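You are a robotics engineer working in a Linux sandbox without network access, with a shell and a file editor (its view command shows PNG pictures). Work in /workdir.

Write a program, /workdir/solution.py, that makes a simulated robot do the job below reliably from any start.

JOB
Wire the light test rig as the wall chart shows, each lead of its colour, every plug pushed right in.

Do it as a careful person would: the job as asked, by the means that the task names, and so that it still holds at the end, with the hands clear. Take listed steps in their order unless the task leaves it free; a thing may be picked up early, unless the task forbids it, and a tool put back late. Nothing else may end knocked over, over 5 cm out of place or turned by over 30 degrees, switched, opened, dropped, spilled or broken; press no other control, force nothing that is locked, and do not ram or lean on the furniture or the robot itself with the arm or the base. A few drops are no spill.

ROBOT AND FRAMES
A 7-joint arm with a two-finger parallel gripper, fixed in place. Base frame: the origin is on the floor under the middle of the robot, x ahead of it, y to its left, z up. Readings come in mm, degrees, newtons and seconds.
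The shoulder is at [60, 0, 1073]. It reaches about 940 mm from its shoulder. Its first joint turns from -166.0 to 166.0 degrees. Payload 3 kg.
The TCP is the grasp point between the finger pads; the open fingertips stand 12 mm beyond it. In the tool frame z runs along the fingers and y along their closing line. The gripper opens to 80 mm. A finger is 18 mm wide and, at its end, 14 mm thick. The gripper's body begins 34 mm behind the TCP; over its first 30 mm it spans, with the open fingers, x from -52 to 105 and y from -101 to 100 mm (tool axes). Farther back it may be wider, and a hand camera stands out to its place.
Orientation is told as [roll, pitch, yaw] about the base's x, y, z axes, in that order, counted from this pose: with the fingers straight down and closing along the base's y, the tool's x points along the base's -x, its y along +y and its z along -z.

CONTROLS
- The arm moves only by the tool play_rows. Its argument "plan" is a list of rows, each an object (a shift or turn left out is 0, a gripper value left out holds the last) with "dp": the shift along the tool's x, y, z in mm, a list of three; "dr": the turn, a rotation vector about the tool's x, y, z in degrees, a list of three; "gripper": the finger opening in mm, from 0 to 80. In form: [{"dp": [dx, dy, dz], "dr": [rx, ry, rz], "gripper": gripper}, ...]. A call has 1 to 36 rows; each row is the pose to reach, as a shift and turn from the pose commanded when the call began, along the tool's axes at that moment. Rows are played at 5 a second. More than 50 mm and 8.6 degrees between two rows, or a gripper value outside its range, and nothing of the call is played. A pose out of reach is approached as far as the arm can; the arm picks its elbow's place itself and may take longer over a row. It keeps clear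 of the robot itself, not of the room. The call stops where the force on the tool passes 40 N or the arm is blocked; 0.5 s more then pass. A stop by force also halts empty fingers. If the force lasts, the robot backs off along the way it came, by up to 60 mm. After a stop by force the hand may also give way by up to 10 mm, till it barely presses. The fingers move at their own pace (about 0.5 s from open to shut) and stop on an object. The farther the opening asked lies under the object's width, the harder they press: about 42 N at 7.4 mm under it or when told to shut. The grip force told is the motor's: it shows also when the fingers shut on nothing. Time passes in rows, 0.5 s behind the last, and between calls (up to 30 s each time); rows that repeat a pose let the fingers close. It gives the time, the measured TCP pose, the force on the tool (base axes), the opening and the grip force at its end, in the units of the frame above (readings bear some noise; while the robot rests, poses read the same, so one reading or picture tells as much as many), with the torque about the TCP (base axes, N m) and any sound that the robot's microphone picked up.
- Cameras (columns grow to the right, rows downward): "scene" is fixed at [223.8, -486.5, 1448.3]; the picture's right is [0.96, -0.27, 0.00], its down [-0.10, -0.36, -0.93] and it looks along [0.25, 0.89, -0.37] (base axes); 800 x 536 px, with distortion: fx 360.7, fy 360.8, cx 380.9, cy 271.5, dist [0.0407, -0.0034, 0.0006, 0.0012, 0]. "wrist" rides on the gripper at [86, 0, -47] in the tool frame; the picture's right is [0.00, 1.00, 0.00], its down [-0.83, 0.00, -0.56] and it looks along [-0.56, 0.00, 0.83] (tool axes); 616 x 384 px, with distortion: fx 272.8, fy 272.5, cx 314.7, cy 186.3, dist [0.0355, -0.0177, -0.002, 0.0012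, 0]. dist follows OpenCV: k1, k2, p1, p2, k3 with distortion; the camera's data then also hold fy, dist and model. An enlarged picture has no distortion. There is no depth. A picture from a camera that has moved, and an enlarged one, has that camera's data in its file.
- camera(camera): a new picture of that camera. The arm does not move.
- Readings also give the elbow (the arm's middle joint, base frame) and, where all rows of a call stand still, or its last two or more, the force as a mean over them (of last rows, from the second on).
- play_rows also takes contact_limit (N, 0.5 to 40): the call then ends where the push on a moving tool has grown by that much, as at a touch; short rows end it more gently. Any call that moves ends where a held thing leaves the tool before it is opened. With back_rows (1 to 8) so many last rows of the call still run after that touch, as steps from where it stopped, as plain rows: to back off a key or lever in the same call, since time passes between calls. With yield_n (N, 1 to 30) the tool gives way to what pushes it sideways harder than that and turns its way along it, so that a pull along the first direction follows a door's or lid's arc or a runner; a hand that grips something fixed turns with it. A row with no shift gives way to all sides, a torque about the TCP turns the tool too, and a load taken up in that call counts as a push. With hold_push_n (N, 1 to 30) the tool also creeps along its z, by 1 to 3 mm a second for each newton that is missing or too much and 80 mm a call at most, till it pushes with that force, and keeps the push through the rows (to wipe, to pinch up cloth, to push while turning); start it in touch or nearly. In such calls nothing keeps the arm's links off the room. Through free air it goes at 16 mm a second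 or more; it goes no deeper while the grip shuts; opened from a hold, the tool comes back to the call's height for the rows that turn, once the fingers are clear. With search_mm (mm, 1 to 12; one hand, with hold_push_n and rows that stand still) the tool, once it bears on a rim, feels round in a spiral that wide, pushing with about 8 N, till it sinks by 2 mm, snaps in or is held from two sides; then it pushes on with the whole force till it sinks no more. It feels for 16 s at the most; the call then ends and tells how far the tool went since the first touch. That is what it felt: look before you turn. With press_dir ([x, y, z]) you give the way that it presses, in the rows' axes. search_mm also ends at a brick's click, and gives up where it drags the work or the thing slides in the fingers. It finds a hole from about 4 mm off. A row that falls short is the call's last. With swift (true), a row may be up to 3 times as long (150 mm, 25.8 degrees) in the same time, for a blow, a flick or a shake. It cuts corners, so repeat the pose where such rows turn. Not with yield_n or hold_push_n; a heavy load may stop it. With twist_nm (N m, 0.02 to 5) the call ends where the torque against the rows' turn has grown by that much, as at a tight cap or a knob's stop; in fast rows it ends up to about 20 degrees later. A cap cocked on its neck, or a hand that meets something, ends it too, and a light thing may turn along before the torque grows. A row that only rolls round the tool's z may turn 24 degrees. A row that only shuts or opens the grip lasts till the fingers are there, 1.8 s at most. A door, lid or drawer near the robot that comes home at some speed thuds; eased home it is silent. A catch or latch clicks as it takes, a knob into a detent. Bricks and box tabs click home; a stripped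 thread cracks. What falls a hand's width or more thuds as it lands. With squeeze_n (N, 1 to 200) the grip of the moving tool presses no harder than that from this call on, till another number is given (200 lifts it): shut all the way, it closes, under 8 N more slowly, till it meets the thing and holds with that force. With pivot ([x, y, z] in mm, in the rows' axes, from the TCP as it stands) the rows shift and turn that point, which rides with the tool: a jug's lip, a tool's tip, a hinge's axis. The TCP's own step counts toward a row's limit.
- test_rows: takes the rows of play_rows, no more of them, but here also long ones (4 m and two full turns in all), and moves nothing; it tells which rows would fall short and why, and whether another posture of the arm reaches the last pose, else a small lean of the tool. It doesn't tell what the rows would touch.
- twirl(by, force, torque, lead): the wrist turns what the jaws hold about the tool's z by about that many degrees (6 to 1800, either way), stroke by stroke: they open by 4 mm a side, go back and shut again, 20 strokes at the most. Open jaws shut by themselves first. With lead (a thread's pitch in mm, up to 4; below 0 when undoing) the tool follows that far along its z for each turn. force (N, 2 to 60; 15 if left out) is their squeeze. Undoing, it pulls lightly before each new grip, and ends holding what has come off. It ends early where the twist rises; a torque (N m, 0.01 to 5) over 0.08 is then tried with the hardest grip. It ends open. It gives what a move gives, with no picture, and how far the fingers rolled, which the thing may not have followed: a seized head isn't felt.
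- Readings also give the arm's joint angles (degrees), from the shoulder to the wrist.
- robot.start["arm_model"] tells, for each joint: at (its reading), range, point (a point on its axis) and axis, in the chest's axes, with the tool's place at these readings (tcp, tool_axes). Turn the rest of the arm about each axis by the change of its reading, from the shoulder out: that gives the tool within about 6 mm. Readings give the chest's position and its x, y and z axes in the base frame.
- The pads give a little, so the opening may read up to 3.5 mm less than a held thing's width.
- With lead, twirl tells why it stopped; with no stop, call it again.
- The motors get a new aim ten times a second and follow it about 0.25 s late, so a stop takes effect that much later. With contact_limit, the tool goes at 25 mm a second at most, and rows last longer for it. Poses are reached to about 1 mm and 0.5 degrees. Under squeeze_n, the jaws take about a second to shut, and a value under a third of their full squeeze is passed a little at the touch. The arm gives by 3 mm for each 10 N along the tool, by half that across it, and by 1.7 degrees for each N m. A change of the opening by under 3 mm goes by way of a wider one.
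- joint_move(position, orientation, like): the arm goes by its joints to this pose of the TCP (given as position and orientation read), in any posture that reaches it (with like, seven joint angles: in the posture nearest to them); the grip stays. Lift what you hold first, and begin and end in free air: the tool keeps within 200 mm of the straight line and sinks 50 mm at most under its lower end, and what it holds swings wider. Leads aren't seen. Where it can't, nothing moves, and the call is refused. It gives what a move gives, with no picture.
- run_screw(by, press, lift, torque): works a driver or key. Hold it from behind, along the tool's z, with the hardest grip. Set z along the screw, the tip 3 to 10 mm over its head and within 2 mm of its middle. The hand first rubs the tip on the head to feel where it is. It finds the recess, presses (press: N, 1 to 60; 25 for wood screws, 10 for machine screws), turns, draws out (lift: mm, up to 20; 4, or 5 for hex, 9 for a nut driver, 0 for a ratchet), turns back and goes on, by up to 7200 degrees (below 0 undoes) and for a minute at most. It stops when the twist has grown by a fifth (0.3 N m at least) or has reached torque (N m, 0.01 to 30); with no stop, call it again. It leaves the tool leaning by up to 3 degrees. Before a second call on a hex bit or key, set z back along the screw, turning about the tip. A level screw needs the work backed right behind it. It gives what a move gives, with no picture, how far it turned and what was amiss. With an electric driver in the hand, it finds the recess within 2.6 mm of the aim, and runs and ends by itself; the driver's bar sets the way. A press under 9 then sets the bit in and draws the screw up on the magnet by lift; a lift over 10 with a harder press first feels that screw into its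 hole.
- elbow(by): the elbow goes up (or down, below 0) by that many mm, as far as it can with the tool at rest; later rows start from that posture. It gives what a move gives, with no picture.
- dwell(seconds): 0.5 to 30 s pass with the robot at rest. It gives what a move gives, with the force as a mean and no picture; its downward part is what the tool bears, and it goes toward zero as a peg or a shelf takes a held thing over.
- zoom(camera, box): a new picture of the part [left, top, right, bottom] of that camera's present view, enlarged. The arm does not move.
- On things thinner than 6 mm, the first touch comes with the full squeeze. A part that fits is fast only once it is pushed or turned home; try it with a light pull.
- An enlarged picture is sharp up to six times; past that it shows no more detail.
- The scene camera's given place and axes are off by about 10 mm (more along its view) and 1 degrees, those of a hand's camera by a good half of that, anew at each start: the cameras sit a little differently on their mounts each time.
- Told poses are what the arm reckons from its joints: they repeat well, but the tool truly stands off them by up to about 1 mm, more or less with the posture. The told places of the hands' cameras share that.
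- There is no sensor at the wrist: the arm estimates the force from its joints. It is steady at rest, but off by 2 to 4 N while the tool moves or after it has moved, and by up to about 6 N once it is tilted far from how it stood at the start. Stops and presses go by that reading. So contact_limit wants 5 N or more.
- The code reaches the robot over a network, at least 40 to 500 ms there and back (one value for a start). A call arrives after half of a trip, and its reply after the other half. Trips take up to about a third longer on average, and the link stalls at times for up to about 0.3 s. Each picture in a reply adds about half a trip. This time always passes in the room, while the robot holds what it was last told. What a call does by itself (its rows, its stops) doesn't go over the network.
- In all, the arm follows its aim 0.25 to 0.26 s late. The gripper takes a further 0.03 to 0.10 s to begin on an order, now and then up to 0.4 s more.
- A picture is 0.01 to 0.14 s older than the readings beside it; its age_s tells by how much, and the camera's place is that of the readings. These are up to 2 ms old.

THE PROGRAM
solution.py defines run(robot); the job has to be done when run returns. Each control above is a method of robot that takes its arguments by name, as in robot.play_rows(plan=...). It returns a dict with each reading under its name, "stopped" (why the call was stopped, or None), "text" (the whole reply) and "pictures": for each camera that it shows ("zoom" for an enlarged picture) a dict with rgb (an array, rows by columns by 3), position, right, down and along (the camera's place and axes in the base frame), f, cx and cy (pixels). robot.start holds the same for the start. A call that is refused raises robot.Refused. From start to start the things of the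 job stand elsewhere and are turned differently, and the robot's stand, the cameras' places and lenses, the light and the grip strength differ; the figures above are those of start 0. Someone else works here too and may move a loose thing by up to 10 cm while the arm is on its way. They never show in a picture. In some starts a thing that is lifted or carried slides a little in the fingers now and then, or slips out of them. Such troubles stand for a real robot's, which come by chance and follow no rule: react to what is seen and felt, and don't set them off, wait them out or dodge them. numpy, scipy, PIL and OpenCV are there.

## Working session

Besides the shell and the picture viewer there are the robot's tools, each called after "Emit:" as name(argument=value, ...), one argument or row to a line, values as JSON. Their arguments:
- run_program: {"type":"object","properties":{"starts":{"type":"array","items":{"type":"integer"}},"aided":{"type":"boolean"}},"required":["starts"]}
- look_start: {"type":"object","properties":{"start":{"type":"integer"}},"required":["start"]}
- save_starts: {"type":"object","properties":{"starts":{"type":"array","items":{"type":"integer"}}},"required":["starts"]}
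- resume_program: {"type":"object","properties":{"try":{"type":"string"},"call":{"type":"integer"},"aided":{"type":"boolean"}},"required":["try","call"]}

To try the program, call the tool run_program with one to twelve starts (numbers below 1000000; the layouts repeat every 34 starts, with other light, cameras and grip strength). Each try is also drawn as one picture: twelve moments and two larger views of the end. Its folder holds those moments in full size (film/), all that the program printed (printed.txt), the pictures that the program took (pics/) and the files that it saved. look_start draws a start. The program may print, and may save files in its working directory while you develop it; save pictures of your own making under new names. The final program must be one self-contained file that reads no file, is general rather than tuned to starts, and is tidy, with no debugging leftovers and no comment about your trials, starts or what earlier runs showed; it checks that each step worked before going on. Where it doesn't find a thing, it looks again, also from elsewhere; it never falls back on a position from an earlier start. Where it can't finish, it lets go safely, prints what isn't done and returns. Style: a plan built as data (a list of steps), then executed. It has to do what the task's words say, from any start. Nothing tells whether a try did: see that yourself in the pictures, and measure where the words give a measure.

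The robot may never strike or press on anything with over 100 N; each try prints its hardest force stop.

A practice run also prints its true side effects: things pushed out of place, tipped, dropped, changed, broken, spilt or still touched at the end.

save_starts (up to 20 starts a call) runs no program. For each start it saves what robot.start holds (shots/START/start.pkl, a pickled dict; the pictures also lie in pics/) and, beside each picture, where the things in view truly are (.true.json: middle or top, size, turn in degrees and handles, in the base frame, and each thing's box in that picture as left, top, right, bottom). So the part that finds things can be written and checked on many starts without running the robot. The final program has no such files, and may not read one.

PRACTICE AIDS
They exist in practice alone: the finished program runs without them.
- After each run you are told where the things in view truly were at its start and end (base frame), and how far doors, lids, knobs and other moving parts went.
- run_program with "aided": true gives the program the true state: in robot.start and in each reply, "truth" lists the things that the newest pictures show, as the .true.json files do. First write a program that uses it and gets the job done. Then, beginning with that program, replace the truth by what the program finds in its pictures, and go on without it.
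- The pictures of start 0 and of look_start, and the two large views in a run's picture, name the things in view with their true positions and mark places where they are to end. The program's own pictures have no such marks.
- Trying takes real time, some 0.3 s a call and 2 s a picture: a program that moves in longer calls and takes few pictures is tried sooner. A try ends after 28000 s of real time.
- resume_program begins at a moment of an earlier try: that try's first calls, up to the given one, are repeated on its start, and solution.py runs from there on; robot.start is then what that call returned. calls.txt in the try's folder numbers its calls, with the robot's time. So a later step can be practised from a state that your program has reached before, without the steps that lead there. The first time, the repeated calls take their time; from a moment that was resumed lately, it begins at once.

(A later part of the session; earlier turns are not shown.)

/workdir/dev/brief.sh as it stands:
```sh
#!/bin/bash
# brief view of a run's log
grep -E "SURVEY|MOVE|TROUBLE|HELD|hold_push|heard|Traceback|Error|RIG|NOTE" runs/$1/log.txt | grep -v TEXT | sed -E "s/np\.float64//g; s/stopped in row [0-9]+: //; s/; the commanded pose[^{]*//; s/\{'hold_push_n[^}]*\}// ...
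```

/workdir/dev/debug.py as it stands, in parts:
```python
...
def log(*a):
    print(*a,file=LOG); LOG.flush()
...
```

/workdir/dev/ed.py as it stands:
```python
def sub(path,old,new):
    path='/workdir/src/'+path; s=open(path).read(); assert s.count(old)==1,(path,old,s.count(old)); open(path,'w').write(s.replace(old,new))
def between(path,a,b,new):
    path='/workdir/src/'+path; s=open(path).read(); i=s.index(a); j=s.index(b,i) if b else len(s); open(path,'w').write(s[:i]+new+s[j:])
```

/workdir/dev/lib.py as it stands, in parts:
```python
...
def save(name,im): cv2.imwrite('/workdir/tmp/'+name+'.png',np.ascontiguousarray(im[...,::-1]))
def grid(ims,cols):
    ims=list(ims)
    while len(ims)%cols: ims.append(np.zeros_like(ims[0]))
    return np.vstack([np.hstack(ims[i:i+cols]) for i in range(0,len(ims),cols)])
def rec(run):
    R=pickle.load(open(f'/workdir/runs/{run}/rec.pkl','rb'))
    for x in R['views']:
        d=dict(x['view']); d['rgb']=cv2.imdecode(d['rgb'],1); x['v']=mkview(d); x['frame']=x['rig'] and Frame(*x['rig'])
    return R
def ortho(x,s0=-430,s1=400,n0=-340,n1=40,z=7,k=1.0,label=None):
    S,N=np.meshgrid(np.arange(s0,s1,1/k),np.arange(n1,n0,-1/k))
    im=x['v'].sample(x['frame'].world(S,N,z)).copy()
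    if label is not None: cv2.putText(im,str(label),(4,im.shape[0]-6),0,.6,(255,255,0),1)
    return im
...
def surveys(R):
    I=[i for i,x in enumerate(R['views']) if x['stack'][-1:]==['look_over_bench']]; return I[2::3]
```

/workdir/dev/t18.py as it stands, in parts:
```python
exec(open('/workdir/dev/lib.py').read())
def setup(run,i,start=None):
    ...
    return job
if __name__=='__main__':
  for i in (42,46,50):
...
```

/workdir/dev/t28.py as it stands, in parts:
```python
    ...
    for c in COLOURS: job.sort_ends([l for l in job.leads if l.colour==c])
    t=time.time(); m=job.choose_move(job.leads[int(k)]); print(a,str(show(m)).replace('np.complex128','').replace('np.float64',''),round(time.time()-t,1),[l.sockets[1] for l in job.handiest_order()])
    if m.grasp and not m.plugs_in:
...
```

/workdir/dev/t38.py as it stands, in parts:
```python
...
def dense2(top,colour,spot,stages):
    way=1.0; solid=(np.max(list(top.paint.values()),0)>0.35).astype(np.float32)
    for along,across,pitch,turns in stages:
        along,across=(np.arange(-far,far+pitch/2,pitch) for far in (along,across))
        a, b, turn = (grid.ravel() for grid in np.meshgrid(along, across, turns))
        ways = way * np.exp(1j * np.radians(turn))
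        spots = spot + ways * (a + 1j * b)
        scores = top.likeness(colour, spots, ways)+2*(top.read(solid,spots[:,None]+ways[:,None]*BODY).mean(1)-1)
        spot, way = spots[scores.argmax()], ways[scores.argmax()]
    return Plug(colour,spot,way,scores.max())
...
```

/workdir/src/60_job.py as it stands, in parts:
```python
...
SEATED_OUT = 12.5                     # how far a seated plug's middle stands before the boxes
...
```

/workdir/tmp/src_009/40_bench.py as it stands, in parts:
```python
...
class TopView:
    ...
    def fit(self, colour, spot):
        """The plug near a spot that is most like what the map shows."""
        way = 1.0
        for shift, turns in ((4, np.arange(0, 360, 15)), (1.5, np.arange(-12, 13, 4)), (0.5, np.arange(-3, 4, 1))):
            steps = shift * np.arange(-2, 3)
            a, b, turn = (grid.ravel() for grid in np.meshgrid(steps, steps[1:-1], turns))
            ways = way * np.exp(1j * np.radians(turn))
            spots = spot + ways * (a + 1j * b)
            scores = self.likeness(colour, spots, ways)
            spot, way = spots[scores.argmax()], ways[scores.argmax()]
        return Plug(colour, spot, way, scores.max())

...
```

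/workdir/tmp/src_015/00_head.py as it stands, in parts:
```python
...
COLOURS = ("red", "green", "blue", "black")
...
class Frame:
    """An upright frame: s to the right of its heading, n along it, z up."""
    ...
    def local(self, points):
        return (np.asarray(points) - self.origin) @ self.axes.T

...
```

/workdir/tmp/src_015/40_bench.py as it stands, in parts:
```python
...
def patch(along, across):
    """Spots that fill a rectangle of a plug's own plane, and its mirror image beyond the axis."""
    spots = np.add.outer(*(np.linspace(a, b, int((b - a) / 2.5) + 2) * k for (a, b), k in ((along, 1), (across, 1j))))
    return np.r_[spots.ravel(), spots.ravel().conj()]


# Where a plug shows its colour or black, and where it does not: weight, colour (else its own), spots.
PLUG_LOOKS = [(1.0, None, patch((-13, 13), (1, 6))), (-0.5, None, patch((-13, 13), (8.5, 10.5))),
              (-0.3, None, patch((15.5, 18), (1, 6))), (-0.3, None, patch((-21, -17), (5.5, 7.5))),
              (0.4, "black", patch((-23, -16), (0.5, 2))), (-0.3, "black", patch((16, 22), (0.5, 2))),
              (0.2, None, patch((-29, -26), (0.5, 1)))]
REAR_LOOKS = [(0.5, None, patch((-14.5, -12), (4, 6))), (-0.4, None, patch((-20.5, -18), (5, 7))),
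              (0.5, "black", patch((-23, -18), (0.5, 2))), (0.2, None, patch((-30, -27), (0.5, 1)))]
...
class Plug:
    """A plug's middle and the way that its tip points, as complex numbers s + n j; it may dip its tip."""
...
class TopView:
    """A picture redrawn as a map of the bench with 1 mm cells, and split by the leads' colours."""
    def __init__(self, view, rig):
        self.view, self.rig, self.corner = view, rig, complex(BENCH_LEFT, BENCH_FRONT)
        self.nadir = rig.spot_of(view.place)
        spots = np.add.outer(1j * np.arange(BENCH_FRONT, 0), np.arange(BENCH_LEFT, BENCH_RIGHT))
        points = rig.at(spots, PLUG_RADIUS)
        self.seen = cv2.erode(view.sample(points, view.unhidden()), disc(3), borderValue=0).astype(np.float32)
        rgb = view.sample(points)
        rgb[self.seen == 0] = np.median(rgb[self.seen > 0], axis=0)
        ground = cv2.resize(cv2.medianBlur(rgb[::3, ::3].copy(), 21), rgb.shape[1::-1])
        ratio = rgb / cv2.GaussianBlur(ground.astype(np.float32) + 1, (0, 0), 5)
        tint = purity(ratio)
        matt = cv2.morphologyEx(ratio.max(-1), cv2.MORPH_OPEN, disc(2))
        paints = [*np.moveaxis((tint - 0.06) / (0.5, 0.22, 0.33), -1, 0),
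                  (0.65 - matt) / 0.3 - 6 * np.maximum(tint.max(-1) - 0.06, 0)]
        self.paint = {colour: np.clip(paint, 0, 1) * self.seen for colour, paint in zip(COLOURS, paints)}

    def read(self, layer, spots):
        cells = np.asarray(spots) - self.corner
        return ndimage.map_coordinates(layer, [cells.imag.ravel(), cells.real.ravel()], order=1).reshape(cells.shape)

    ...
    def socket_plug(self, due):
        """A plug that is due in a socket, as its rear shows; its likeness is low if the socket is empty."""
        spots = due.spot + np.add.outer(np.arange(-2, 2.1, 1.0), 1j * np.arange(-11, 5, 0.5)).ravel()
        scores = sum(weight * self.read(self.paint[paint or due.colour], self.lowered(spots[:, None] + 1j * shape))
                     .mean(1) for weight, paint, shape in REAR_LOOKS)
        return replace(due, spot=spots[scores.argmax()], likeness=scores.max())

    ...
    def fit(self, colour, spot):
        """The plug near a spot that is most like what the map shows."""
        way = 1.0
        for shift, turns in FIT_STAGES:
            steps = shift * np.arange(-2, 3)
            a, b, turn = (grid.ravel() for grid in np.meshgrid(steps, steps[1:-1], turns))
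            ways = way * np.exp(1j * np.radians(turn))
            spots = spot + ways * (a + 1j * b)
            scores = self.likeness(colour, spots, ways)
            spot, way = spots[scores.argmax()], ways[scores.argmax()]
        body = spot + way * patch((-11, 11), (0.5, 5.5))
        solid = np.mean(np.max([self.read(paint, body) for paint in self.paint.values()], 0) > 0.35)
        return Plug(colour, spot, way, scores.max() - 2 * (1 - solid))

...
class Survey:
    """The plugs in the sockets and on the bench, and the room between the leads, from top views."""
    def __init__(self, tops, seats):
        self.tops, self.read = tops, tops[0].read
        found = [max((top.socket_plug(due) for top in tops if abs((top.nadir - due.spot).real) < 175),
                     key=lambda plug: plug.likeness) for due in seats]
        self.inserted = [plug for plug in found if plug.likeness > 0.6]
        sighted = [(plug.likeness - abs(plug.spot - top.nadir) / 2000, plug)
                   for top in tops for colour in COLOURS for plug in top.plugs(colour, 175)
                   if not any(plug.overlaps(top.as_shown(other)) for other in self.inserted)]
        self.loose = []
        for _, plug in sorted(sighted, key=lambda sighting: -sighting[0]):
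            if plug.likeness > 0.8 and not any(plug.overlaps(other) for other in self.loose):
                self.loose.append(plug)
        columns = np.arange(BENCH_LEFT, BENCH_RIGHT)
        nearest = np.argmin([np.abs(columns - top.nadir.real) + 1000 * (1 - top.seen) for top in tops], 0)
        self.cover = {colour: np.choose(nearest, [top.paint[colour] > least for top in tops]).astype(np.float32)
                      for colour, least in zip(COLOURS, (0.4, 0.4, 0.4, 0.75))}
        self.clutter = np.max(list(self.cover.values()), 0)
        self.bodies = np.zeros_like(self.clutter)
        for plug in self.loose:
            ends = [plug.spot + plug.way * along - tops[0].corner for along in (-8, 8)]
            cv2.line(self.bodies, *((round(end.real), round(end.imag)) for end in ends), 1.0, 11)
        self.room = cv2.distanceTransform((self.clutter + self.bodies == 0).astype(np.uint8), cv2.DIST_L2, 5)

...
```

```bash
cd /workdir && cat dev/t18.py | head -40; cat > dev/t39.py <<'E'
exec(open('/workdir/dev/lib.py').read())
import re,time
from multiprocessing import Pool
def work(run):
    R=rec(run); out=[]; n=0
    for i in surveys(R)[1:]:
        xs=R['views'][i-2:i+1]; fr=xs[0]['frame']
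        if not xs[0]['truth']: continue
        T={}
        for x in xs:
            for t in x['truth']:
                if 'plug' in t['name']:
                    s,nn,z=fr.local(t['centre']); T[(t['name'].split()[0],round(s/4),round(nn/4))]=(t['name'].split()[0],complex(s,nn),z)
        T=list(T.values())
        seats=[Plug(c,complex(xs[0]['sockets'][k],-SEATED_OUT),1j,socket=k) for k in xs[0]['seated'] for c,sp,z in T if abs(sp-complex(xs[0]['sockets'][k],-12))<8]
        S=Survey([TopView(x['v'],fr) for x in xs],seats); n+=1
        for p in S.loose:
            if not any(c==p.colour and abs(sp-p.spot)<12 for c,sp,z in T): out.append(('FP',run,i,p.colour,np.round(p.spot),round(p.likeness,2)))
        for c,sp,z in T:
            if not (z>35 and sp.imag>-25) and not any(c==p.colour and abs(sp-p.spot)<12 for p in S.loose): out.append(('FN',run,i,c,np.round(sp),round(z)))
    return n,out
if __name__=='__main__':
    runs=[r for r in sorted(os.listdir('runs')) if re.match(sys.argv[1],r)]
    with Pool(2) as P: O=P.map(work,runs,1)
    L=sum((o for _,o in O),[]); print(sum(n for n,_ in O),Counter(l[0] for l in L))
    open(sys.argv[2],'w').write('\n'.join(str(l).replace('np.complex128','').replace('np.float64','').replace('np.float32','') for l in L)+'\n')
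E
time python3 dev/t39.py '01[58]|027' tmp/old.txt; cat tmp/old.txt | cut -c1-100 | head -60
```

```text
exec(open('/workdir/dev/lib.py').read())
def setup(run,i,start=None):
    R=rec(run); xs=R['views'][i-2:i+1]; rig=xs[-1]['frame']
    st=pickle.load(open(f'/workdir/shots/{int(run.split("start")[1])%34}/start.pkl','rb'))
    class Rb: start=st
    job=Wiring(Rb); job.rig=rig; job.sockets=xs[-1]['sockets']; job.filled=set(xs[-1]['seated'])
    job.leads=[Lead('black',('supply OUT','dimmer IN')),Lead('black',('dimmer OUT','splitter IN')),Lead('red',('splitter C','red IN')),Lead('green',('splitter A','green IN')),Lead('blue',('splitter B','blue IN'))]
    seats=[job.seated(l.colour,s) for l in job.leads for s in l.sockets if s in job.filled]
    job.survey=Survey([TopView(x['v'],rig) for x in xs],seats)
    return job
if __name__=='__main__':
  for i in (42,46,50):
    job=setup('012_start5',i); P=job.planner(); print(i,job.rig.local(job.arm.shoulder))
    for p in job.survey.loose:
        if p.colour=='green':
            g=Grasp(p,1,PLUGGING_LEAN,PLUGGING_ALONG); pose=P.pose(g)
            print(np.round(p.spot),round(np.angle(p.way/1j,deg=True)),'wind',round(pose.heading-job.arm.azimuth(pose.place)),'stretch',round(job.arm.stretch(pose.shifted(130*UP))),P.clear(pose,g.opening),P.in_the_way(g)/7)
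415 Counter({'FP': 2, 'FN': 1})
('FN', '027_start127', 57, 'green', (137-253j), 7)
('FP', '027_start128', 81, 'red', (9-36j), (0.8))
('FP', '027_start128', 103, 'red', (6-37j), (0.99))
real	1m32.113s
user	2m55.306s
sys	0m3.820s
```

```bash
cd /workdir && cp -r src tmp/src_027 && python3 - <<'E'
exec(open('dev/ed.py').read())
sub('40_bench.py','''# Where a plug shows its colour or black, and where it does not: weight, colour (else its own), spots.
''','''# What a plug shows and what it does not: weight, paint (else its own colour), spots.
''')
sub('40_bench.py','''              (0.2, None, patch((-29, -26), (0.5, 1)))]
REAR''','''              (0.2, None, patch((-29, -26), (0.5, 1))), (-2.0, "bare", patch((-11, 11), (0.5, 5.5)))]
REAR''')
sub('40_bench.py','''for colour, paint in zip(COLOURS, paints)}
''','''for colour, paint in zip(COLOURS, paints)}
        self.paint["bare"] = (np.max(list(self.paint.values()), 0) < 0.35).astype(np.float32)
''')
sub('40_bench.py','''        body = spot + way * patch((-11, 11), (0.5, 5.5))
        solid = np.mean(np.max([self.read(paint, body) for paint in self.paint.values()], 0) > 0.35)
        return Plug(colour, spot, way, scores.max() - 2 * (1 - solid))''','''        return Plug(colour, spot, way, scores.max())''')
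E
time python3 dev/t39.py '01[58]|027' tmp/new.txt; cat tmp/new.txt | cut -c1-100 | head -60
cat > dev/t37.py <<'E'
exec(open('/workdir/dev/lib.py').read())
R=rec('027_start127')
save('b',grid([ortho(R['views'][i],40,240,-340,-160,k=2.5) for i in (55,56,57)],3))
E
python3 dev/t37.py; dev/brief.sh 027_start127 200 | grep -A4 -B6 "SURVEY v57"
```

```text
415 Counter({'FP': 3, 'FN': 1})
('FP', '018_start114', 59, 'red', (106-35j), (0.82))
('FN', '027_start127', 57, 'green', (137-253j), 7)
('FP', '027_start128', 81, 'red', (9-36j), (0.8))
('FP', '027_start128', 103, 'red', (6-36j), (0.99))
SURVEY v49 g(137,-253)@174:1.40 g(189,-257)@178:1.39 b(209,-119)@170:1.33 b(266,-119)@180:1.24 | IN supUT:1.0,3 dimIN:0.9,3 dimUT:1.0,3 splIN:1.0,2 spl C:0.9,2 redIN:1.0,2 | TW 45 53 
MOVE blue IN SHIFT cost 1.57 swing 180 b(266,-119)@180 f-1 (0,0) a0 k0 g4.5 l0.7 d0.0
  v50 MOVE blue IN SHIFT cost 1.57 swing 180 b(266,-120)@180 f-1 (0,0) a0 k0 g4.5 l0.7 d0.0
SURVEY v53 g(137,-255)@175:1.41 g(189,-258)@177:1.40 b(200,-123)@-176:1.12 b(259,-182)@-148:1.29 | IN supUT:1.0,3 dimIN:1.0,3 dimUT:1.0,4 splIN:1.0,2 spl C:0.9,2 redIN:0.9,2 | TW 45 53 
MOVE blue IN SHIFT cost 3.08 swing 148 b(259,-182)@-148 f-1 (0,0) a0 k0 g4.5 l0.7 d0.0
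  v54 MOVE blue IN SHIFT cost 3.08 swing 148 b(258,-181)@-148 f-1 (0,0) a0 k0 g4.5 l0.7 d0.0
SURVEY v57 b(173,-165)@-45:1.23 b(180,-121)@-73:1.26 g(188,-258)@176:1.42 | IN supUT:1.0,3 dimIN:1.0,4 dimUT:1.0,4 splIN:1.0,2 spl C:0.9,2 redIN:1.0,2 | TW 45 53 
MOVE blue IN PLUG cost 0.00 swing 45 b(173,-165)@-45 f1 (-6,0) a0 k0 g6 l0.7 d0.0
  v59 MOVE blue IN PLUG cost 0.00 swing 45 b(173,-165)@-45 f1 (-6,0) a0 k0 g6 l0.7 d0
   HELD v60 [((179, 90), [0.9, 6.2, -7.7])]
   #230 t494 insert/push_in play10  at 281.6,-18.7,50.3 w12.8 f[ 0. -9.  2.]  sank{'went': [3.8, 3.8, 0.4], 'heard': 'snap'}
real	1m25.411s
user	2m44.665s
sys	0m1.748s
```

View /workdir/tmp/b.png

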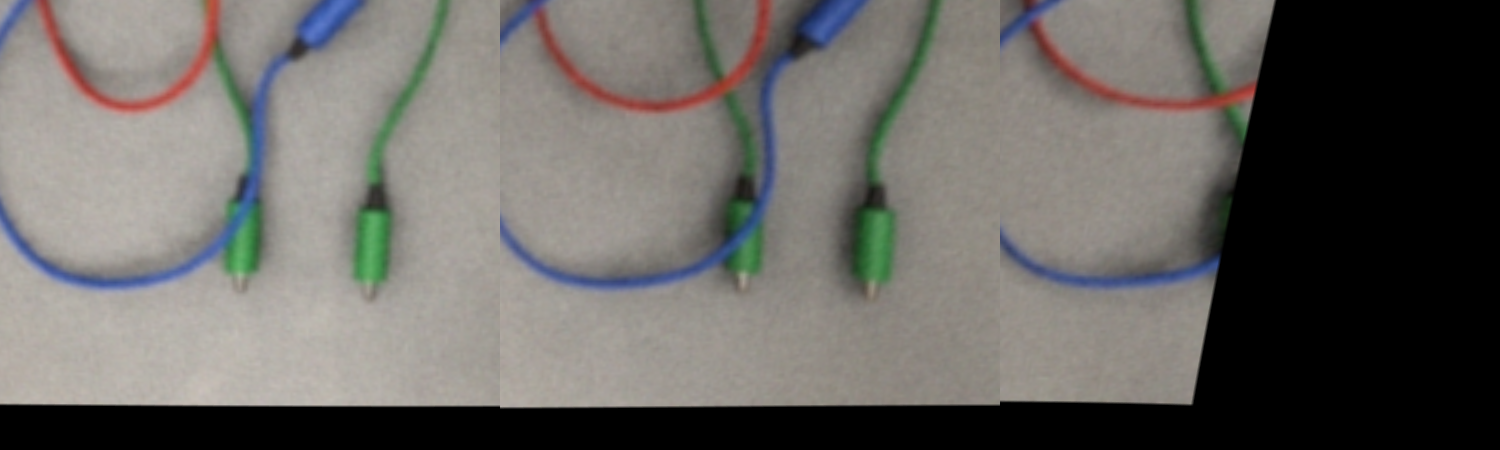

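```bash
cd /workdir && cat > dev/t37.py <<'E'
exec(open('/workdir/dev/lib.py').read())
for run,I,c,sp in (('027_start127',(55,56),'green',137-253j),('012_start5',(101,102,103),'green',108-99j),('013_start5',(71,72,73),'blue',185-232j),('014_start27',(65,66,67),'blue',287-156j),('012_start13',(46,47,48),'green',191-256j),('014_start28',(279,280,281),'red',-224-131j)):
    R=rec(run); ims=[]
    for i in I:
        x=R['views'][i]; top=TopView(x['v'],x['frame'])
        if abs(top.nadir-sp)>200: continue
        depth = cv2.distanceTransform((top.paint[c] > 0.4).astype(np.uint8), cv2.DIST_L2, 5)
        d=top.read(depth,sp+np.add.outer(np.arange(-12,13),1j*np.arange(-12,13))).max()
        p=top.fit(c,sp); print(run,i,x['stack'][-1],'depth',round(d,1),np.round(p.spot),round(p.likeness,2))
        globals().setdefault('IM',[]).append(ortho(x,sp.real-40,sp.real+40,sp.imag-40,sp.imag+40,k=3,label=f'{run[-2:]} {i}'))
save('b',grid(IM,6))
E
python3 dev/t37.py
```

```text
027_start127 55 look_over_bench depth 7.0 (138-256j) 0.4
027_start127 56 look_over_bench depth 5.6 (138-255j) 0.67
012_start5 102 look_over_bench depth 4.4 (108-99j) 0.43
012_start5 103 look_over_bench depth 6.4 (107-98j) 0.82
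013_start5 71 look_over_bench depth 7.6 (185-232j) 1.47
013_start5 72 look_closer depth 7.2 (188-238j) 0.11
013_start5 73 look_from_aside depth 0.0 (164-239j) -2.0
014_start27 65 look_over_bench depth 7.6 (286-158j) 1.33
014_start27 66 look_closer depth 7.4 (286-161j) 0.53
012_start13 46 look_over_bench depth 7.4 (192-257j) 1.42
012_start13 47 look_closer depth 7.2 (191-260j) 0.74
012_start13 48 insert depth 0.0 (170-263j) -2.0
014_start28 280 look_closer depth 7.4 (-223-128j) 0.56
014_start28 281 look_from_aside depth 8.6 (-223-126j) 0.87
numpy/_core/fromnumeric.py:3860: RuntimeWarning: Mean of empty slice.
  return _methods._mean(a, axis=axis, dtype=dtype,
numpy/_core/_methods.py:136: RuntimeWarning: invalid value encountered in divide
  ret = um.true_divide(
/workdir/src/40_bench.py:49: RuntimeWarning: invalid value encountered in cast
  rgb[self.seen == 0] = np.median(rgb[self.seen > 0], axis=0)
```

View /workdir/tmp/b.png

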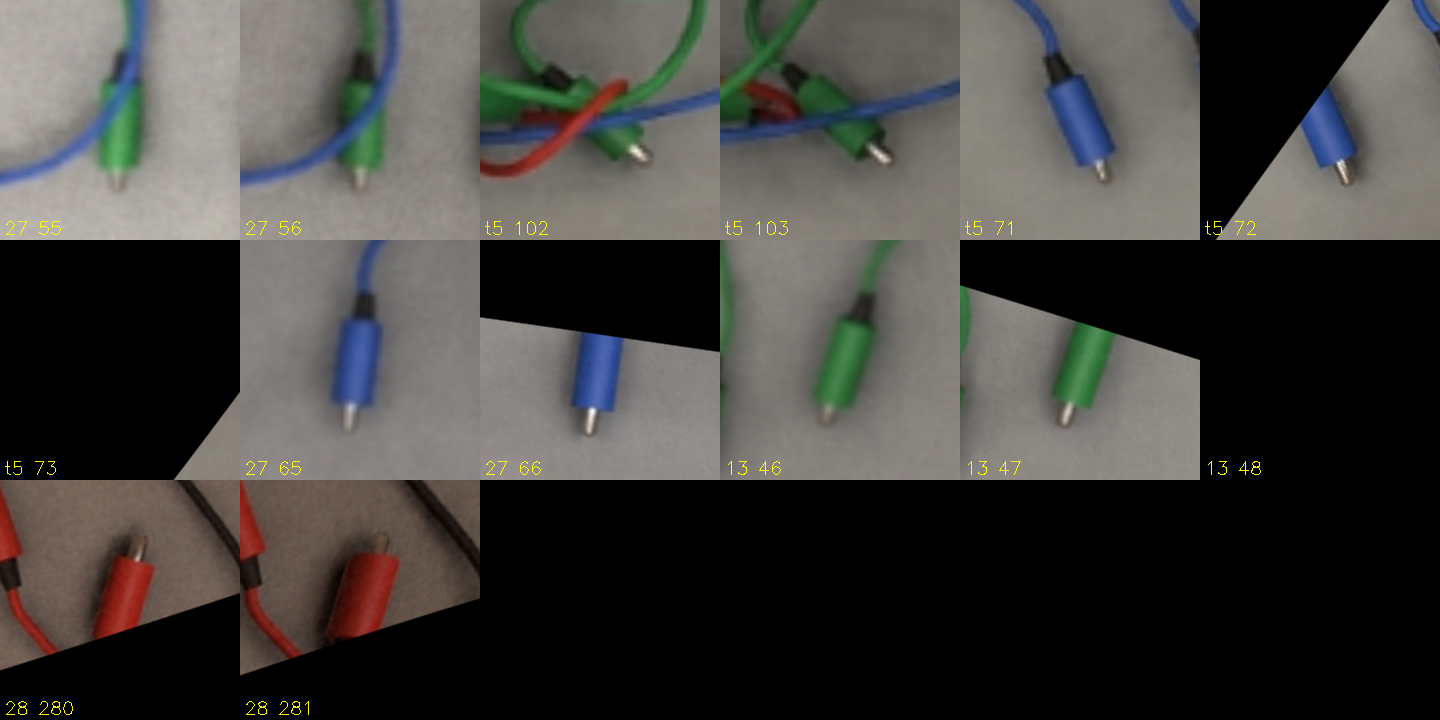

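```bash
cd /workdir && sed -i 's/plug.likeness > 0.8 and not/plug.likeness > 0.3 and not/' src/40_bench.py && python3 dev/t39.py '01[58]|027' tmp/new.txt; python3 - <<'E'
import re,collections
L=[l for l in open('/workdir/tmp/new.txt') if 'FP' in l]
C=collections.Counter((l.split("'")[5],int(float(re.findall(r'\(([\d.]+)\)\)',l)[0])*10)/10) for l in L)
print(sorted(C.items()))
print(''.join(l for l in L if float(re.findall(r'\(([\d.]+)\)\)',l)[0])>0.58))
E
```

```text
415 Counter({'FP': 146})
[(('black', 0.3), 18), (('black', 0.4), 10), (('black', 0.5), 18), (('black', 0.6), 11), (('black', 0.7), 4), (('blue', 0.3), 3), (('blue', 0.5), 1), (('green', 0.3), 2), (('green', 0.6), 1), (('red', 0.3), 28), (('red', 0.4), 15), (('red', 0.5), 14), (('red', 0.6), 15), (('red', 0.7), 2), (('red', 0.8), 3), (('red', 0.9), 1)]
('FP', '015_start28', 59, 'red', (141-145j), (0.6))
('FP', '015_start35', 43, 'red', (6-35j), (0.6))
('FP', '015_start35', 47, 'red', (6-37j), (0.69))
('FP', '018_start113', 41, 'black', (-249-119j), (0.69))
('FP', '018_start113', 51, 'black', (-253-118j), (0.69))
('FP', '018_start113', 57, 'black', (-249-119j), (0.69))
('FP', '018_start113', 63, 'black', (-249-119j), (0.66))
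('FP', '018_start113', 69, 'black', (-250-119j), (0.79))
('FP', '018_start113', 78, 'black', (-252-118j), (0.69))
('FP', '018_start113', 84, 'black', (-249-119j), (0.59))
('FP', '018_start113', 90, 'black', (-249-119j), (0.77))
('FP', '018_start114', 49, 'red', (106-35j), (0.6))
('FP', '018_start114', 53, 'red', (105-34j), (0.8))
('FP', '018_start114', 59, 'red', (106-35j), (0.82))
('FP', '018_start114', 65, 'red', (106-36j), (0.69))
('FP', '018_start114', 71, 'red', (105-36j), (0.79))
('FP', '018_start114', 77, 'red', (106-36j), (0.68))
('FP', '027_start124', 51, 'black', (-190-105j), (0.68))
('FP', '027_start124', 55, 'black', (-191-107j), (0.73))
('FP', '027_start124', 73, 'black', (-208-97j), (0.63))
('FP', '027_start124', 79, 'black', (-209-95j), (0.62))
('FP', '027_start124', 85, 'black', (-209-96j), (0.64))
('FP', '027_start124', 91, 'black', (-209-95j), (0.63))
('FP', '027_start124', 97, 'black', (-209-96j), (0.6))
('FP', '027_start127', 31, 'black', (-154-152j), (0.73))
('FP', '027_start128', 45, 'red', (7-35j), (0.6))
('FP', '027_start128', 57, 'red', (7-34j), (0.63))
('FP', '027_start128', 63, 'red', (7-35j), (0.66))
('FP', '027_start128', 73, 'red', (7-35j), (0.64))
('FP', '027_start128', 81, 'red', (9-36j), (0.8))
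('FP', '027_start128', 89, 'red', (6-37j), (0.69))
('FP', '027_start128', 93, 'red', (6-37j), (0.75))
('FP', '027_start128', 97, 'red', (6-37j), (0.68))
('FP', '027_start128', 103, 'red', (6-36j), (0.99))
('FP', '027_start129', 81, 'red', (23-51j), (0.59))
('FP', '027_start131', 67, 'red', (30-54j), (0.65))
('FP', '027_start133', 49, 'red', (-10-71j), (0.61))
('FP', '027_start133', 77, 'red', (-8-63j), (0.63))
('FP', '027_start135', 62, 'green', (189-36j), (0.62))
```

```bash
cd /workdir && sed -i 's/plug.likeness > 0.3 and not/plug.likeness > 0.8 and not/' src/40_bench.py && cat > dev/t40.py <<'E'
exec(open('/workdir/dev/lib.py').read())
import re,time
from multiprocessing import Pool
def work(run):
    R=rec(run); out=[]; col={}
    fr=Frame(*R['rig'])
    for x in R['views'][-3:]:
        for t in x['truth'] or []:
            if 'plug' in t['name']:
                s,nn,z=fr.local(t['centre'])
                for k,v in R['sockets'].items():
                    if z>35 and abs(complex(s,nn)-complex(v,-12))<8: col[k]=t['name'].split()[0]
    for i in surveys(R)[1:]:
        xs=R['views'][i-2:i+1]; fr=xs[0]['frame']
        if not xs[0]['truth']: continue
        T=[(t['name'].split()[0],fr.local(t['centre'])) for x in xs for t in x['truth'] if 'plug' in t['name']]
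        tops=[TopView(x['v'],fr) for x in xs]
        for k,c in col.items():
            due=Plug(c,complex(xs[0]['sockets'][k],-SEATED_OUT),1j,socket=k)
            like=max(top.socket_plug(due).likeness for top in tops if abs((top.nadir - due.spot).real) < 175)
            true=any(cc==c and p[2]>35 and abs(complex(p[0],p[1])-due.spot)<8 for cc,p in T)
            out.append((true,round(float(like),2),run,i,k,c))
    return out
if __name__=='__main__':
    runs=[r for r in sorted(os.listdir('runs')) if re.match(sys.argv[1],r)]
    with Pool(2) as P: L=sum(P.map(work,runs,1),[])
    print(len(L)); print('filled lowest'); [print(l) for l in sorted(l for l in L if l[0])[:14]]
    print('empty highest'); [print(l) for l in sorted(l for l in L if not l[0])[-14:]]
E
python3 dev/t40.py '01[458]|027'
```

```text
5936
filled lowest
(True, 0.57, '018_start117', 47, 'splitter IN', 'black')
(True, 0.65, '027_start128', 63, 'splitter A', 'green')
(True, 0.65, '027_start128', 81, 'splitter A', 'green')
(True, 0.66, '027_start128', 51, 'splitter A', 'green')
(True, 0.67, '015_start28', 84, 'red IN', 'red')
(True, 0.67, '018_start117', 43, 'splitter IN', 'black')
(True, 0.68, '027_start128', 73, 'splitter A', 'green')
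(True, 0.7, '027_start128', 45, 'splitter A', 'green')
(True, 0.7, '027_start128', 57, 'splitter A', 'green')
(True, 0.71, '015_start28', 81, 'red IN', 'red')
(True, 0.71, '027_start128', 69, 'splitter A', 'green')
(True, 0.75, '027_start128', 103, 'splitter A', 'green')
(True, 0.77, '018_start121', 75, 'red IN', 'red')
(True, 0.78, '027_start132', 81, 'green IN', 'green')
empty highest
(False, 0.53, '014_start20', 13, 'splitter IN', 'black')
(False, 0.54, '014_start24', 19, 'dimmer IN', 'black')
(False, 0.54, '018_start114', 25, 'splitter IN', 'black')
(False, 0.54, '027_start128', 13, 'splitter IN', 'black')
(False, 0.55, '014_start20', 19, 'splitter IN', 'black')
(False, 0.55, '018_start114', 13, 'splitter IN', 'black')
(False, 0.56, '027_start128', 23, 'splitter IN', 'black')
(False, 0.57, '018_start105', 13, 'splitter IN', 'black')
(False, 0.57, '027_start128', 17, 'splitter IN', 'black')
(False, 0.61, '015_start32', 25, 'splitter IN', 'black')
(False, 0.65, '027_start128', 33, 'splitter IN', 'black')
(False, 0.66, '027_start128', 39, 'splitter IN', 'black')
(False, 0.67, '027_start128', 29, 'splitter IN', 'black')
(False, 0.67, '027_start128', 45, 'splitter IN', 'black')
```

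```bash
cd /workdir && dev/brief.sh 027_start132 200 | sed -n '/SURVEY v6[0-9]/,$p' | head -60; grep -h -A1 "^MOVE" runs/0{14,15,18,27}_*/log.txt | grep -v "^--" | python3 -c "
import sys,re
prev=None
" ; python3 - <<'E'
import re,glob
for f in sorted(glob.glob('/workdir/runs/0[12][4578]_*/log.txt')):
    L=open(f).read().split('\n'); c=None
    for i,l in enumerate(L):
        m=re.search(r'MOVE (\w+ \w+) (\w+) cost ([\d.]+)',l)
        if not m: continue
        if l.startswith('MOVE'): c=float(m[3])
        elif float(m[3])>c+2:
            nxt=[]
            for k in L[i+1:]:
                if k.startswith('SURVEY'): break
                if k.startswith('TROUBLE') or 'heard' in k and 'TEXT' not in k: nxt.append(k[8:60] if k.startswith('T') else re.search(r"'heard': '([^']*)",k)[1] if "'heard'" in k else '')
            print(f.split('/')[3],c,l.strip()[:100],nxt[:2])
E
```

```text
SURVEY v65 k(-289,-150)@177:1.45 r(15,-208)@118:1.34 g(122,-196)@139:1.45 g(159,-235)@148:1.46 b(270,-244)@-159:1.41 b(317,-228)@-158:1.44 | IN dimIN:1.1,2 dimUT:1.1,2 splIN:1.1,2 redIN:1.1,1 | TW 62 
MOVE splitter C PLUG cost 0.00 swing -118 r(15,-208)@118 f1 (-6,0) a0 k0 g6 l0.7 d0.0
  v67 MOVE splitter C PLUG cost 0.00 swing -118 r(14,-208)@118 f1 (-6,0) a0 k0 g6 l0.7 d0
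   HELD v68 [((-180, 90), [-0.1, 5.5, -7.6])]
   #228 t501 insert/push_in play10  at 1.3,-18.3,50.1 w12.8 f[-1. -9.  1.]  sank{'went': [4.6, 3.3, 0.3], 'heard': 'snap'}
SURVEY v71 k(-289,-150)@177:1.47 g(119,-199)@138:1.47 g(159,-235)@148:1.48 b(270,-244)@-160:1.43 b(316,-228)@-159:1.43 | IN dimIN:1.0,1 dimUT:1.1,2 splIN:1.1,0 spl C:1.1,1 redIN:1.1,1 | TW 62 62 
MOVE green IN PLUG cost 0.84 swing -138 g(119,-199)@138 f1 (-6,0) a0 k0 g6 l4.7 d0.0
  v72 MOVE green IN SHIFT cost 11.10 swing -139 g(120,-199)@139 f-1 (14,0) a0 k30 g4.5 l4.7 d0.0
TROUBLE in pick the hand did not get where it was sent
TROUBLE in carry the plug slipped in the fingers
TROUBLE in lay_down the plug slipped in the fingers
   #251 t555 look_over_bench play18  at 220.2,-108.9,304.8 w79.8 f[-1.  1.  1.]   {'heard': 'pop, pop, thud'}
SURVEY v75 k(-290,-151)@177:1.46 g(118,-199)@155:1.46 g(159,-235)@147:1.47 r(178,-59)@-141:1.32 b(270,-244)@-160:1.43 r(290,-57)@-128:1.31 b(317,-228)@-159:1.42 | IN dimIN:1.0,2 dimUT:1.1,2 splIN:1.1,
MOVE green IN PLUG cost 1.50 swing -155 g(118,-199)@155 f1 (-6,0) a0 k0 g6 l0.7 d0.0
  v77 MOVE green IN PLUG cost 1.50 swing -156 g(118,-199)@156 f1 (-6,0) a0 k0 g6 l0.7 d0
   HELD v78 [((0, 92), [0.0, 4.5, -7.6])]
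   #269 t604 insert/push_in play10  at 187.0,-17.4,49.9 w12.8 f[ 0. -9.  0.]  sank{'went': [3.6, 3.9, 0.9], 'heard': 'snap'}
SURVEY v81 k(-289,-151)@178:1.44 g(162,-230)@155:1.48 r(240,-52)@-115:1.37 b(270,-245)@-160:1.44 r(295,-57)@-130:1.34 b(317,-228)@-158:1.44 | IN dimIN:1.0,2 dimUT:1.0,2 splIN:1.1,1 greIN:0.8,2 | TW 62
MOVE splitter A PLUG cost 0.00 swing -155 g(162,-230)@155 f1 (-6,0) a0 k0 g6 l0.7 d0.0
  v83 MOVE splitter A PLUG cost 0.00 swing -156 g(162,-231)@156 f1 (-6,0) a0 k0 g6 l0.7 d0
   HELD v84 [((0, 91), [-0.7, 3.5, -7.3])]
   #293 t657 insert/push_in play10  at -87.5,-17.2,50.0 w12.8 f[  1. -10.   3.]  sank{'went': [4.9, 4.9, 0.6], 'heard': 'snap'}
SURVEY v87 k(-290,-151)@177:1.44 r(199,-120)@-161:1.36 b(276,-257)@-125:1.45 r(298,-87)@-138:1.34 b(322,-263)@-132:1.39 | IN dimIN:1.1,1 dimUT:1.1,1 splIN:1.1,2 spl A:1.1,2 greIN:0.9,2 | TW 62 62 
MOVE splitter B PLUG cost 0.60 swing 132 b(322,-263)@-132 f1 (-6,0) a-8 k10 g6 l0.7 d0.0
  v89 MOVE splitter B PLUG cost 0.60 swing 132 b(321,-263)@-132 f1 (-6,0) a-8 k10 g6 l0.7 d0
   HELD v90 [((0, 91), [-0.6, 5.7, -7.3])]
   #317 t715 insert/push_in play10  at -43.4,-18.4,50.0 w12.8 f[ 0. -9.  0.]  sank{'went': [4.0, 3.3, 0.8], 'heard': 'snap'}
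SURVEY v93 k(-290,-150)@177:1.44 r(123,-134)@-148:1.30 b(260,-274)@-123:1.39 r(300,-86)@-132:1.34 | IN dimIN:1.0,2 dimUT:1.1,2 splIN:1.1,1 spl A:1.1,2 greIN:1.1,2 spl B:1.1,2 | TW 62 62 
MOVE blue IN PLUG cost 0.00 swing 123 b(260,-274)@-123 f1 (-6,0) a0 k0 g6 l0.7 d0.0
  v95 MOVE blue IN PLUG cost 0.00 swing 122 b(259,-274)@-122 f1 (-6,0) a0 k0 g6 l0.7 d0
   HELD v96 [((179, 93), [0.1, 6.2, -7.2])]
   #340 t765 insert/push_in play10  at 282.1,-18.9,49.7 w12.8 f[  0. -10.  -0.]  sank{'went': [4.7, 4.6, 0.8], 'heard': 'snap'}
SURVEY v99 k(-289,-150)@177:1.48 r(131,-138)@-150:1.39 r(301,-85)@-132:1.35 | IN dimIN:1.1,2 dimUT:1.1,2 splIN:1.1,1 spl A:1.1,2 greIN:1.1,2 spl B:1.1,2 bluIN:1.0,2 | TW 62 62 
MOVE supply OUT PLUG cost 0.27 swing -177 k(-289,-150)@177 f1 (-6,0) a-8 k0 g6 l0.7 d0.0
  v101 MOVE supply OUT PLUG cost 0.27 swing -176 k(-290,-151)@176 f1 (-6,0) a-8 k0 g6 l0.7 d0
   HELD v102 [((-180, 90), [-0.1, 5.0, -8.5])]
   #366 t821 insert/push_in play10  at -339.6,-18.1,50.2 w12.8 f[  2. -10.   2.]  sank{'went': [5.2, 5.0, 0.2], 'heard': 'snap'}
SURVEY v105 r(131,-138)@-150:1.38 r(301,-85)@-132:1.35 | IN supUT:1.1,1 dimIN:1.1,1 dimUT:1.1,1 splIN:1.1,1 spl A:1.1,2 greIN:1.1,2 spl B:1.1,2 bluIN:1.1,2 | TW 63 99 
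MOVE red IN SHIFT cost 2.04 swing 132 r(301,-85)@-132 f1 (0,0) a-14 k0 g4.5 l0.7 d0.0
  v106 MOVE red IN SHIFT cost 2.04 swing 132 r(300,-85)@-132 f1 (0,0) a-14 k0 g4.5 l0.7 d0.0
SURVEY v109 r(97,-144)@126:1.35 r(261,-132)@-75:1.35 | IN supUT:1.1,1 dimIN:1.1,1 dimUT:1.1,1 splIN:1.1,1 spl A:1.1,1 greIN:1.1,2 spl B:1.1,2 bluIN:1.0,2 | TW 63 99 
MOVE red IN PLUG cost 0.27 swing 75 r(261,-132)@-75 f1 (-6,0) a-8 k0 g6 l0.7 d0.0
  v111 MOVE red IN PLUG cost 0.00 swing 75 r(259,-133)@-75 f1 (-6,0) a0 k0 g6 l0.7 d0
   HELD v112 [((-179, 91), [-0.5, 5.9, -8.6])]
   #410 t916 insert/push_in play10  at 92.6,-18.7,50.3 w12.8 f[  1. -10.   2.]  sank{'went': [5.2, 4.8, 0.4], 'heard': 'snap'}
SURVEY v115 r(59,-142)@83:1.34 | IN supUT:1.1,0 dimIN:1.1,1 dimUT:1.1,1 splIN:1.1,1 redIN:1.1,2 spl A:1.1,2 greIN:1.1,2 spl B:1.1,2 bluIN:1.0,2 | TW 63 99 
MOVE splitter C PLUG cost 2.51 swing -83 r(59,-142)@83 f1 (-6,0) a0 k-10 g6 l4.7 d0.0
  v117 MOVE splitter C PLUG cost 2.35 swing -83 r(58,-142)@83 f1 (-6,0) a0 k-10 g6 l4.7 d0
   HELD v118 [((-5, 89), [-0.1, 6.7, -11.8])]
   #434 t973 insert/push_in play10  at -0.4,-17.4,54.1 w12.5 f[ 0. -8.  2.]  sank{'went': [5.3, 6.0, -0.2], 'heard': 'snap'}
SURVEY v121 | IN supUT:1.1,1 dimIN:1.1,2 dimUT:1.1,2 splIN:1.1,2 spl C:1.0,2 redIN:1.1,2 spl A:1.1,2 greIN:1.1,2 spl B:1.0,2 bluIN:1.0,2 | TW 63 99 
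014_start30 1.44 v51 MOVE green IN PLUG cost 6.83 swing -140 g(120,-199)@140 f1 (-6,0) a0 k0 g6 l4.7 d0 ['snap']
027_start132 0.84 v72 MOVE green IN SHIFT cost 11.10 swing -139 g(120,-199)@139 f-1 (14,0) a0 k30 g4.5 l4.7 d0.0 ['in pick the hand did not get where it was sent', 'in carry the plug slipped in the fingers']
027_start133 4.53 v56 MOVE green IN SHIFT cost 7.66 swing 171 g(103,-157)@-171 f-1 (14,0) a0 k0 g4.5 l4.7 d0.0 []
```

```bash
cd /workdir && cat > dev/t37.py <<'E'
exec(open('/workdir/dev/lib.py').read())
R=rec('027_start132'); Q=rec('027_start130'); P=rec('027_start133')
save('b',grid([ortho(R['views'][i],-20,230,-280,-30,k=1.8,label=f'132 {i}') for i in (69,70,71,72)]+[ortho(P['views'][i],-20,230,-280,-30,k=1.8,label=f'133 {i}') for i in (53,54,55,56)],4))
E
python3 dev/t37.py; grep -n -A12 "v72 MOVE" runs/027_start132/log.txt | cut -c1-250; dev/brief.sh 027_start130 170 | grep -B4 -A6 TROUBLE | head -70
```

```text
226:  v72 MOVE green IN SHIFT cost 11.10 swing -139 g(120,-199)@139 f-1 (14,0) a0 k30 g4.5 l4.7 d0.0
227-   #242 t532 pick play28  at 111.4,-209.6,41.0 w35.7 f[0. 0. 2.] q[ 35  24  -1 139   1  17   0]  
228-   #243 t536 pick play11 {'contact_limit': 7} at 111.1,-209.8,17.3 w35.7 f[-1. -0.  3.] q[ 35  28  -1 138   1  14   0]  
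229-   #244 t537 pick play4  at 109.8,-209.2,19.4 w12.8 f[-2.  0.  4.] q[ 36  27  -1 138   1  15   0]  
230-   #245 t539 pick play9  at 116.1,-202.1,25.6 w2.6 f[-0. -2.  7.] q[ 34  27   0 137   1  16  -1] stopped in row 4: the force on the tool passed its limit at 40 N (the readings are from after the stop); the commanded pose is now the measured one 
231-TROUBLE in pick the hand did not get where it was sent
232-   #246 t544 recover/lay_down/carry play21  at 4.0,-159.9,113.7 w2.6 f[ 0. -0.  0.] q[ 57  18 -10 132   6  30 103]  
233-TROUBLE in carry the plug slipped in the fingers
234-TROUBLE in lay_down the plug slipped in the fingers
235-   #247 t546 recover/let_go play4  at 3.9,-160.0,113.6 w23.5 f[-0. -0.  1.] q[ 57  18 -10 132   6  30 103]  
236-   #248 t547 recover/let_go/rise play3  at 4.2,-160.0,131.9 w23.5 f[0. 1. 1.] q[ 58  15 -10 132   5  33 104]  
237-   #249 t549 recover/let_go/rise play4  at 4.2,-160.0,131.8 w53.6 f[0. 2. 0.] q[ 58  15 -10 132   5  33 104]  
238-   #250 t551 recover/let_go/rise play4  at 4.1,-159.2,164.7 w53.9 f[-0.  1. -1.] q[ 58  11 -11 132   3  37 105]  
   #217 t476 insert/push_in play10  at 186.4,-18.7,49.2 w12.9 f[ 1. -9.  1.]  sank{'went': [3.9, 4.1, -0.3], 'heard': 'snap'}
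SURVEY v59 g(181,-148)@-74:1.30 b(301,-150)@-171:1.41 b(352,-141)@-167:1.37 | IN supUT:1.1,1 dimIN:1.1,1 dimUT:1.1,2 splIN:1.1,0 spl C:1.1,2 redIN:1.1,2 greIN:1.1,2 | TW 
MOVE splitter A PLUG cost 1.44 swing 74 g(181,-148)@-74 f1 (-6,0) a0 k0 g6 l4.7 d0.0
  v61 MOVE splitter A PLUG cost 1.56 swing 74 g(181,-148)@-74 f1 (-6,0) a0 k0 g6 l4.7 d24
TROUBLE in pick the fingers closed on nothing
SURVEY v64 g(181,-147)@-80:1.28 b(301,-150)@-172:1.38 b(352,-141)@-167:1.39 | IN supUT:1.1,0 dimIN:1.1,2 dimUT:1.1,2 splIN:1.1,0 spl C:1.1,2 redIN:1.1,2 greIN:1.1,2 | TW 
MOVE splitter A SHIFT cost 4.95 swing 80 g(181,-147)@-80 f1 (0,0) a-14 k0 g4.5 l4.7 d0.0
  v65 MOVE splitter A SHIFT cost 4.88 swing 82 g(184,-147)@-82 f1 (0,0) a-14 k0 g4.5 l4.7 d0.0
   #252 t540 lay_down/carry play11  at 77.0,-194.5,115.1 w12.5 f[ 0.  0. -0.]   {'heard': 'pop'}
   #259 t554 look_over_bench play10  at 219.5,-110.7,305.7 w79.8 f[ 1. -0.  1.]   {'heard': 'thud'}
SURVEY v68 g(127,-146)@91:1.31 g(240,-150)@102:1.40 b(301,-151)@-170:0.94 b(352,-141)@-169:1.26 | IN supUT:1.1,1 dimIN:1.1,1 dimUT:1.1,1 splIN:1.1,1 spl C:1.1,1 redIN:1.1
```

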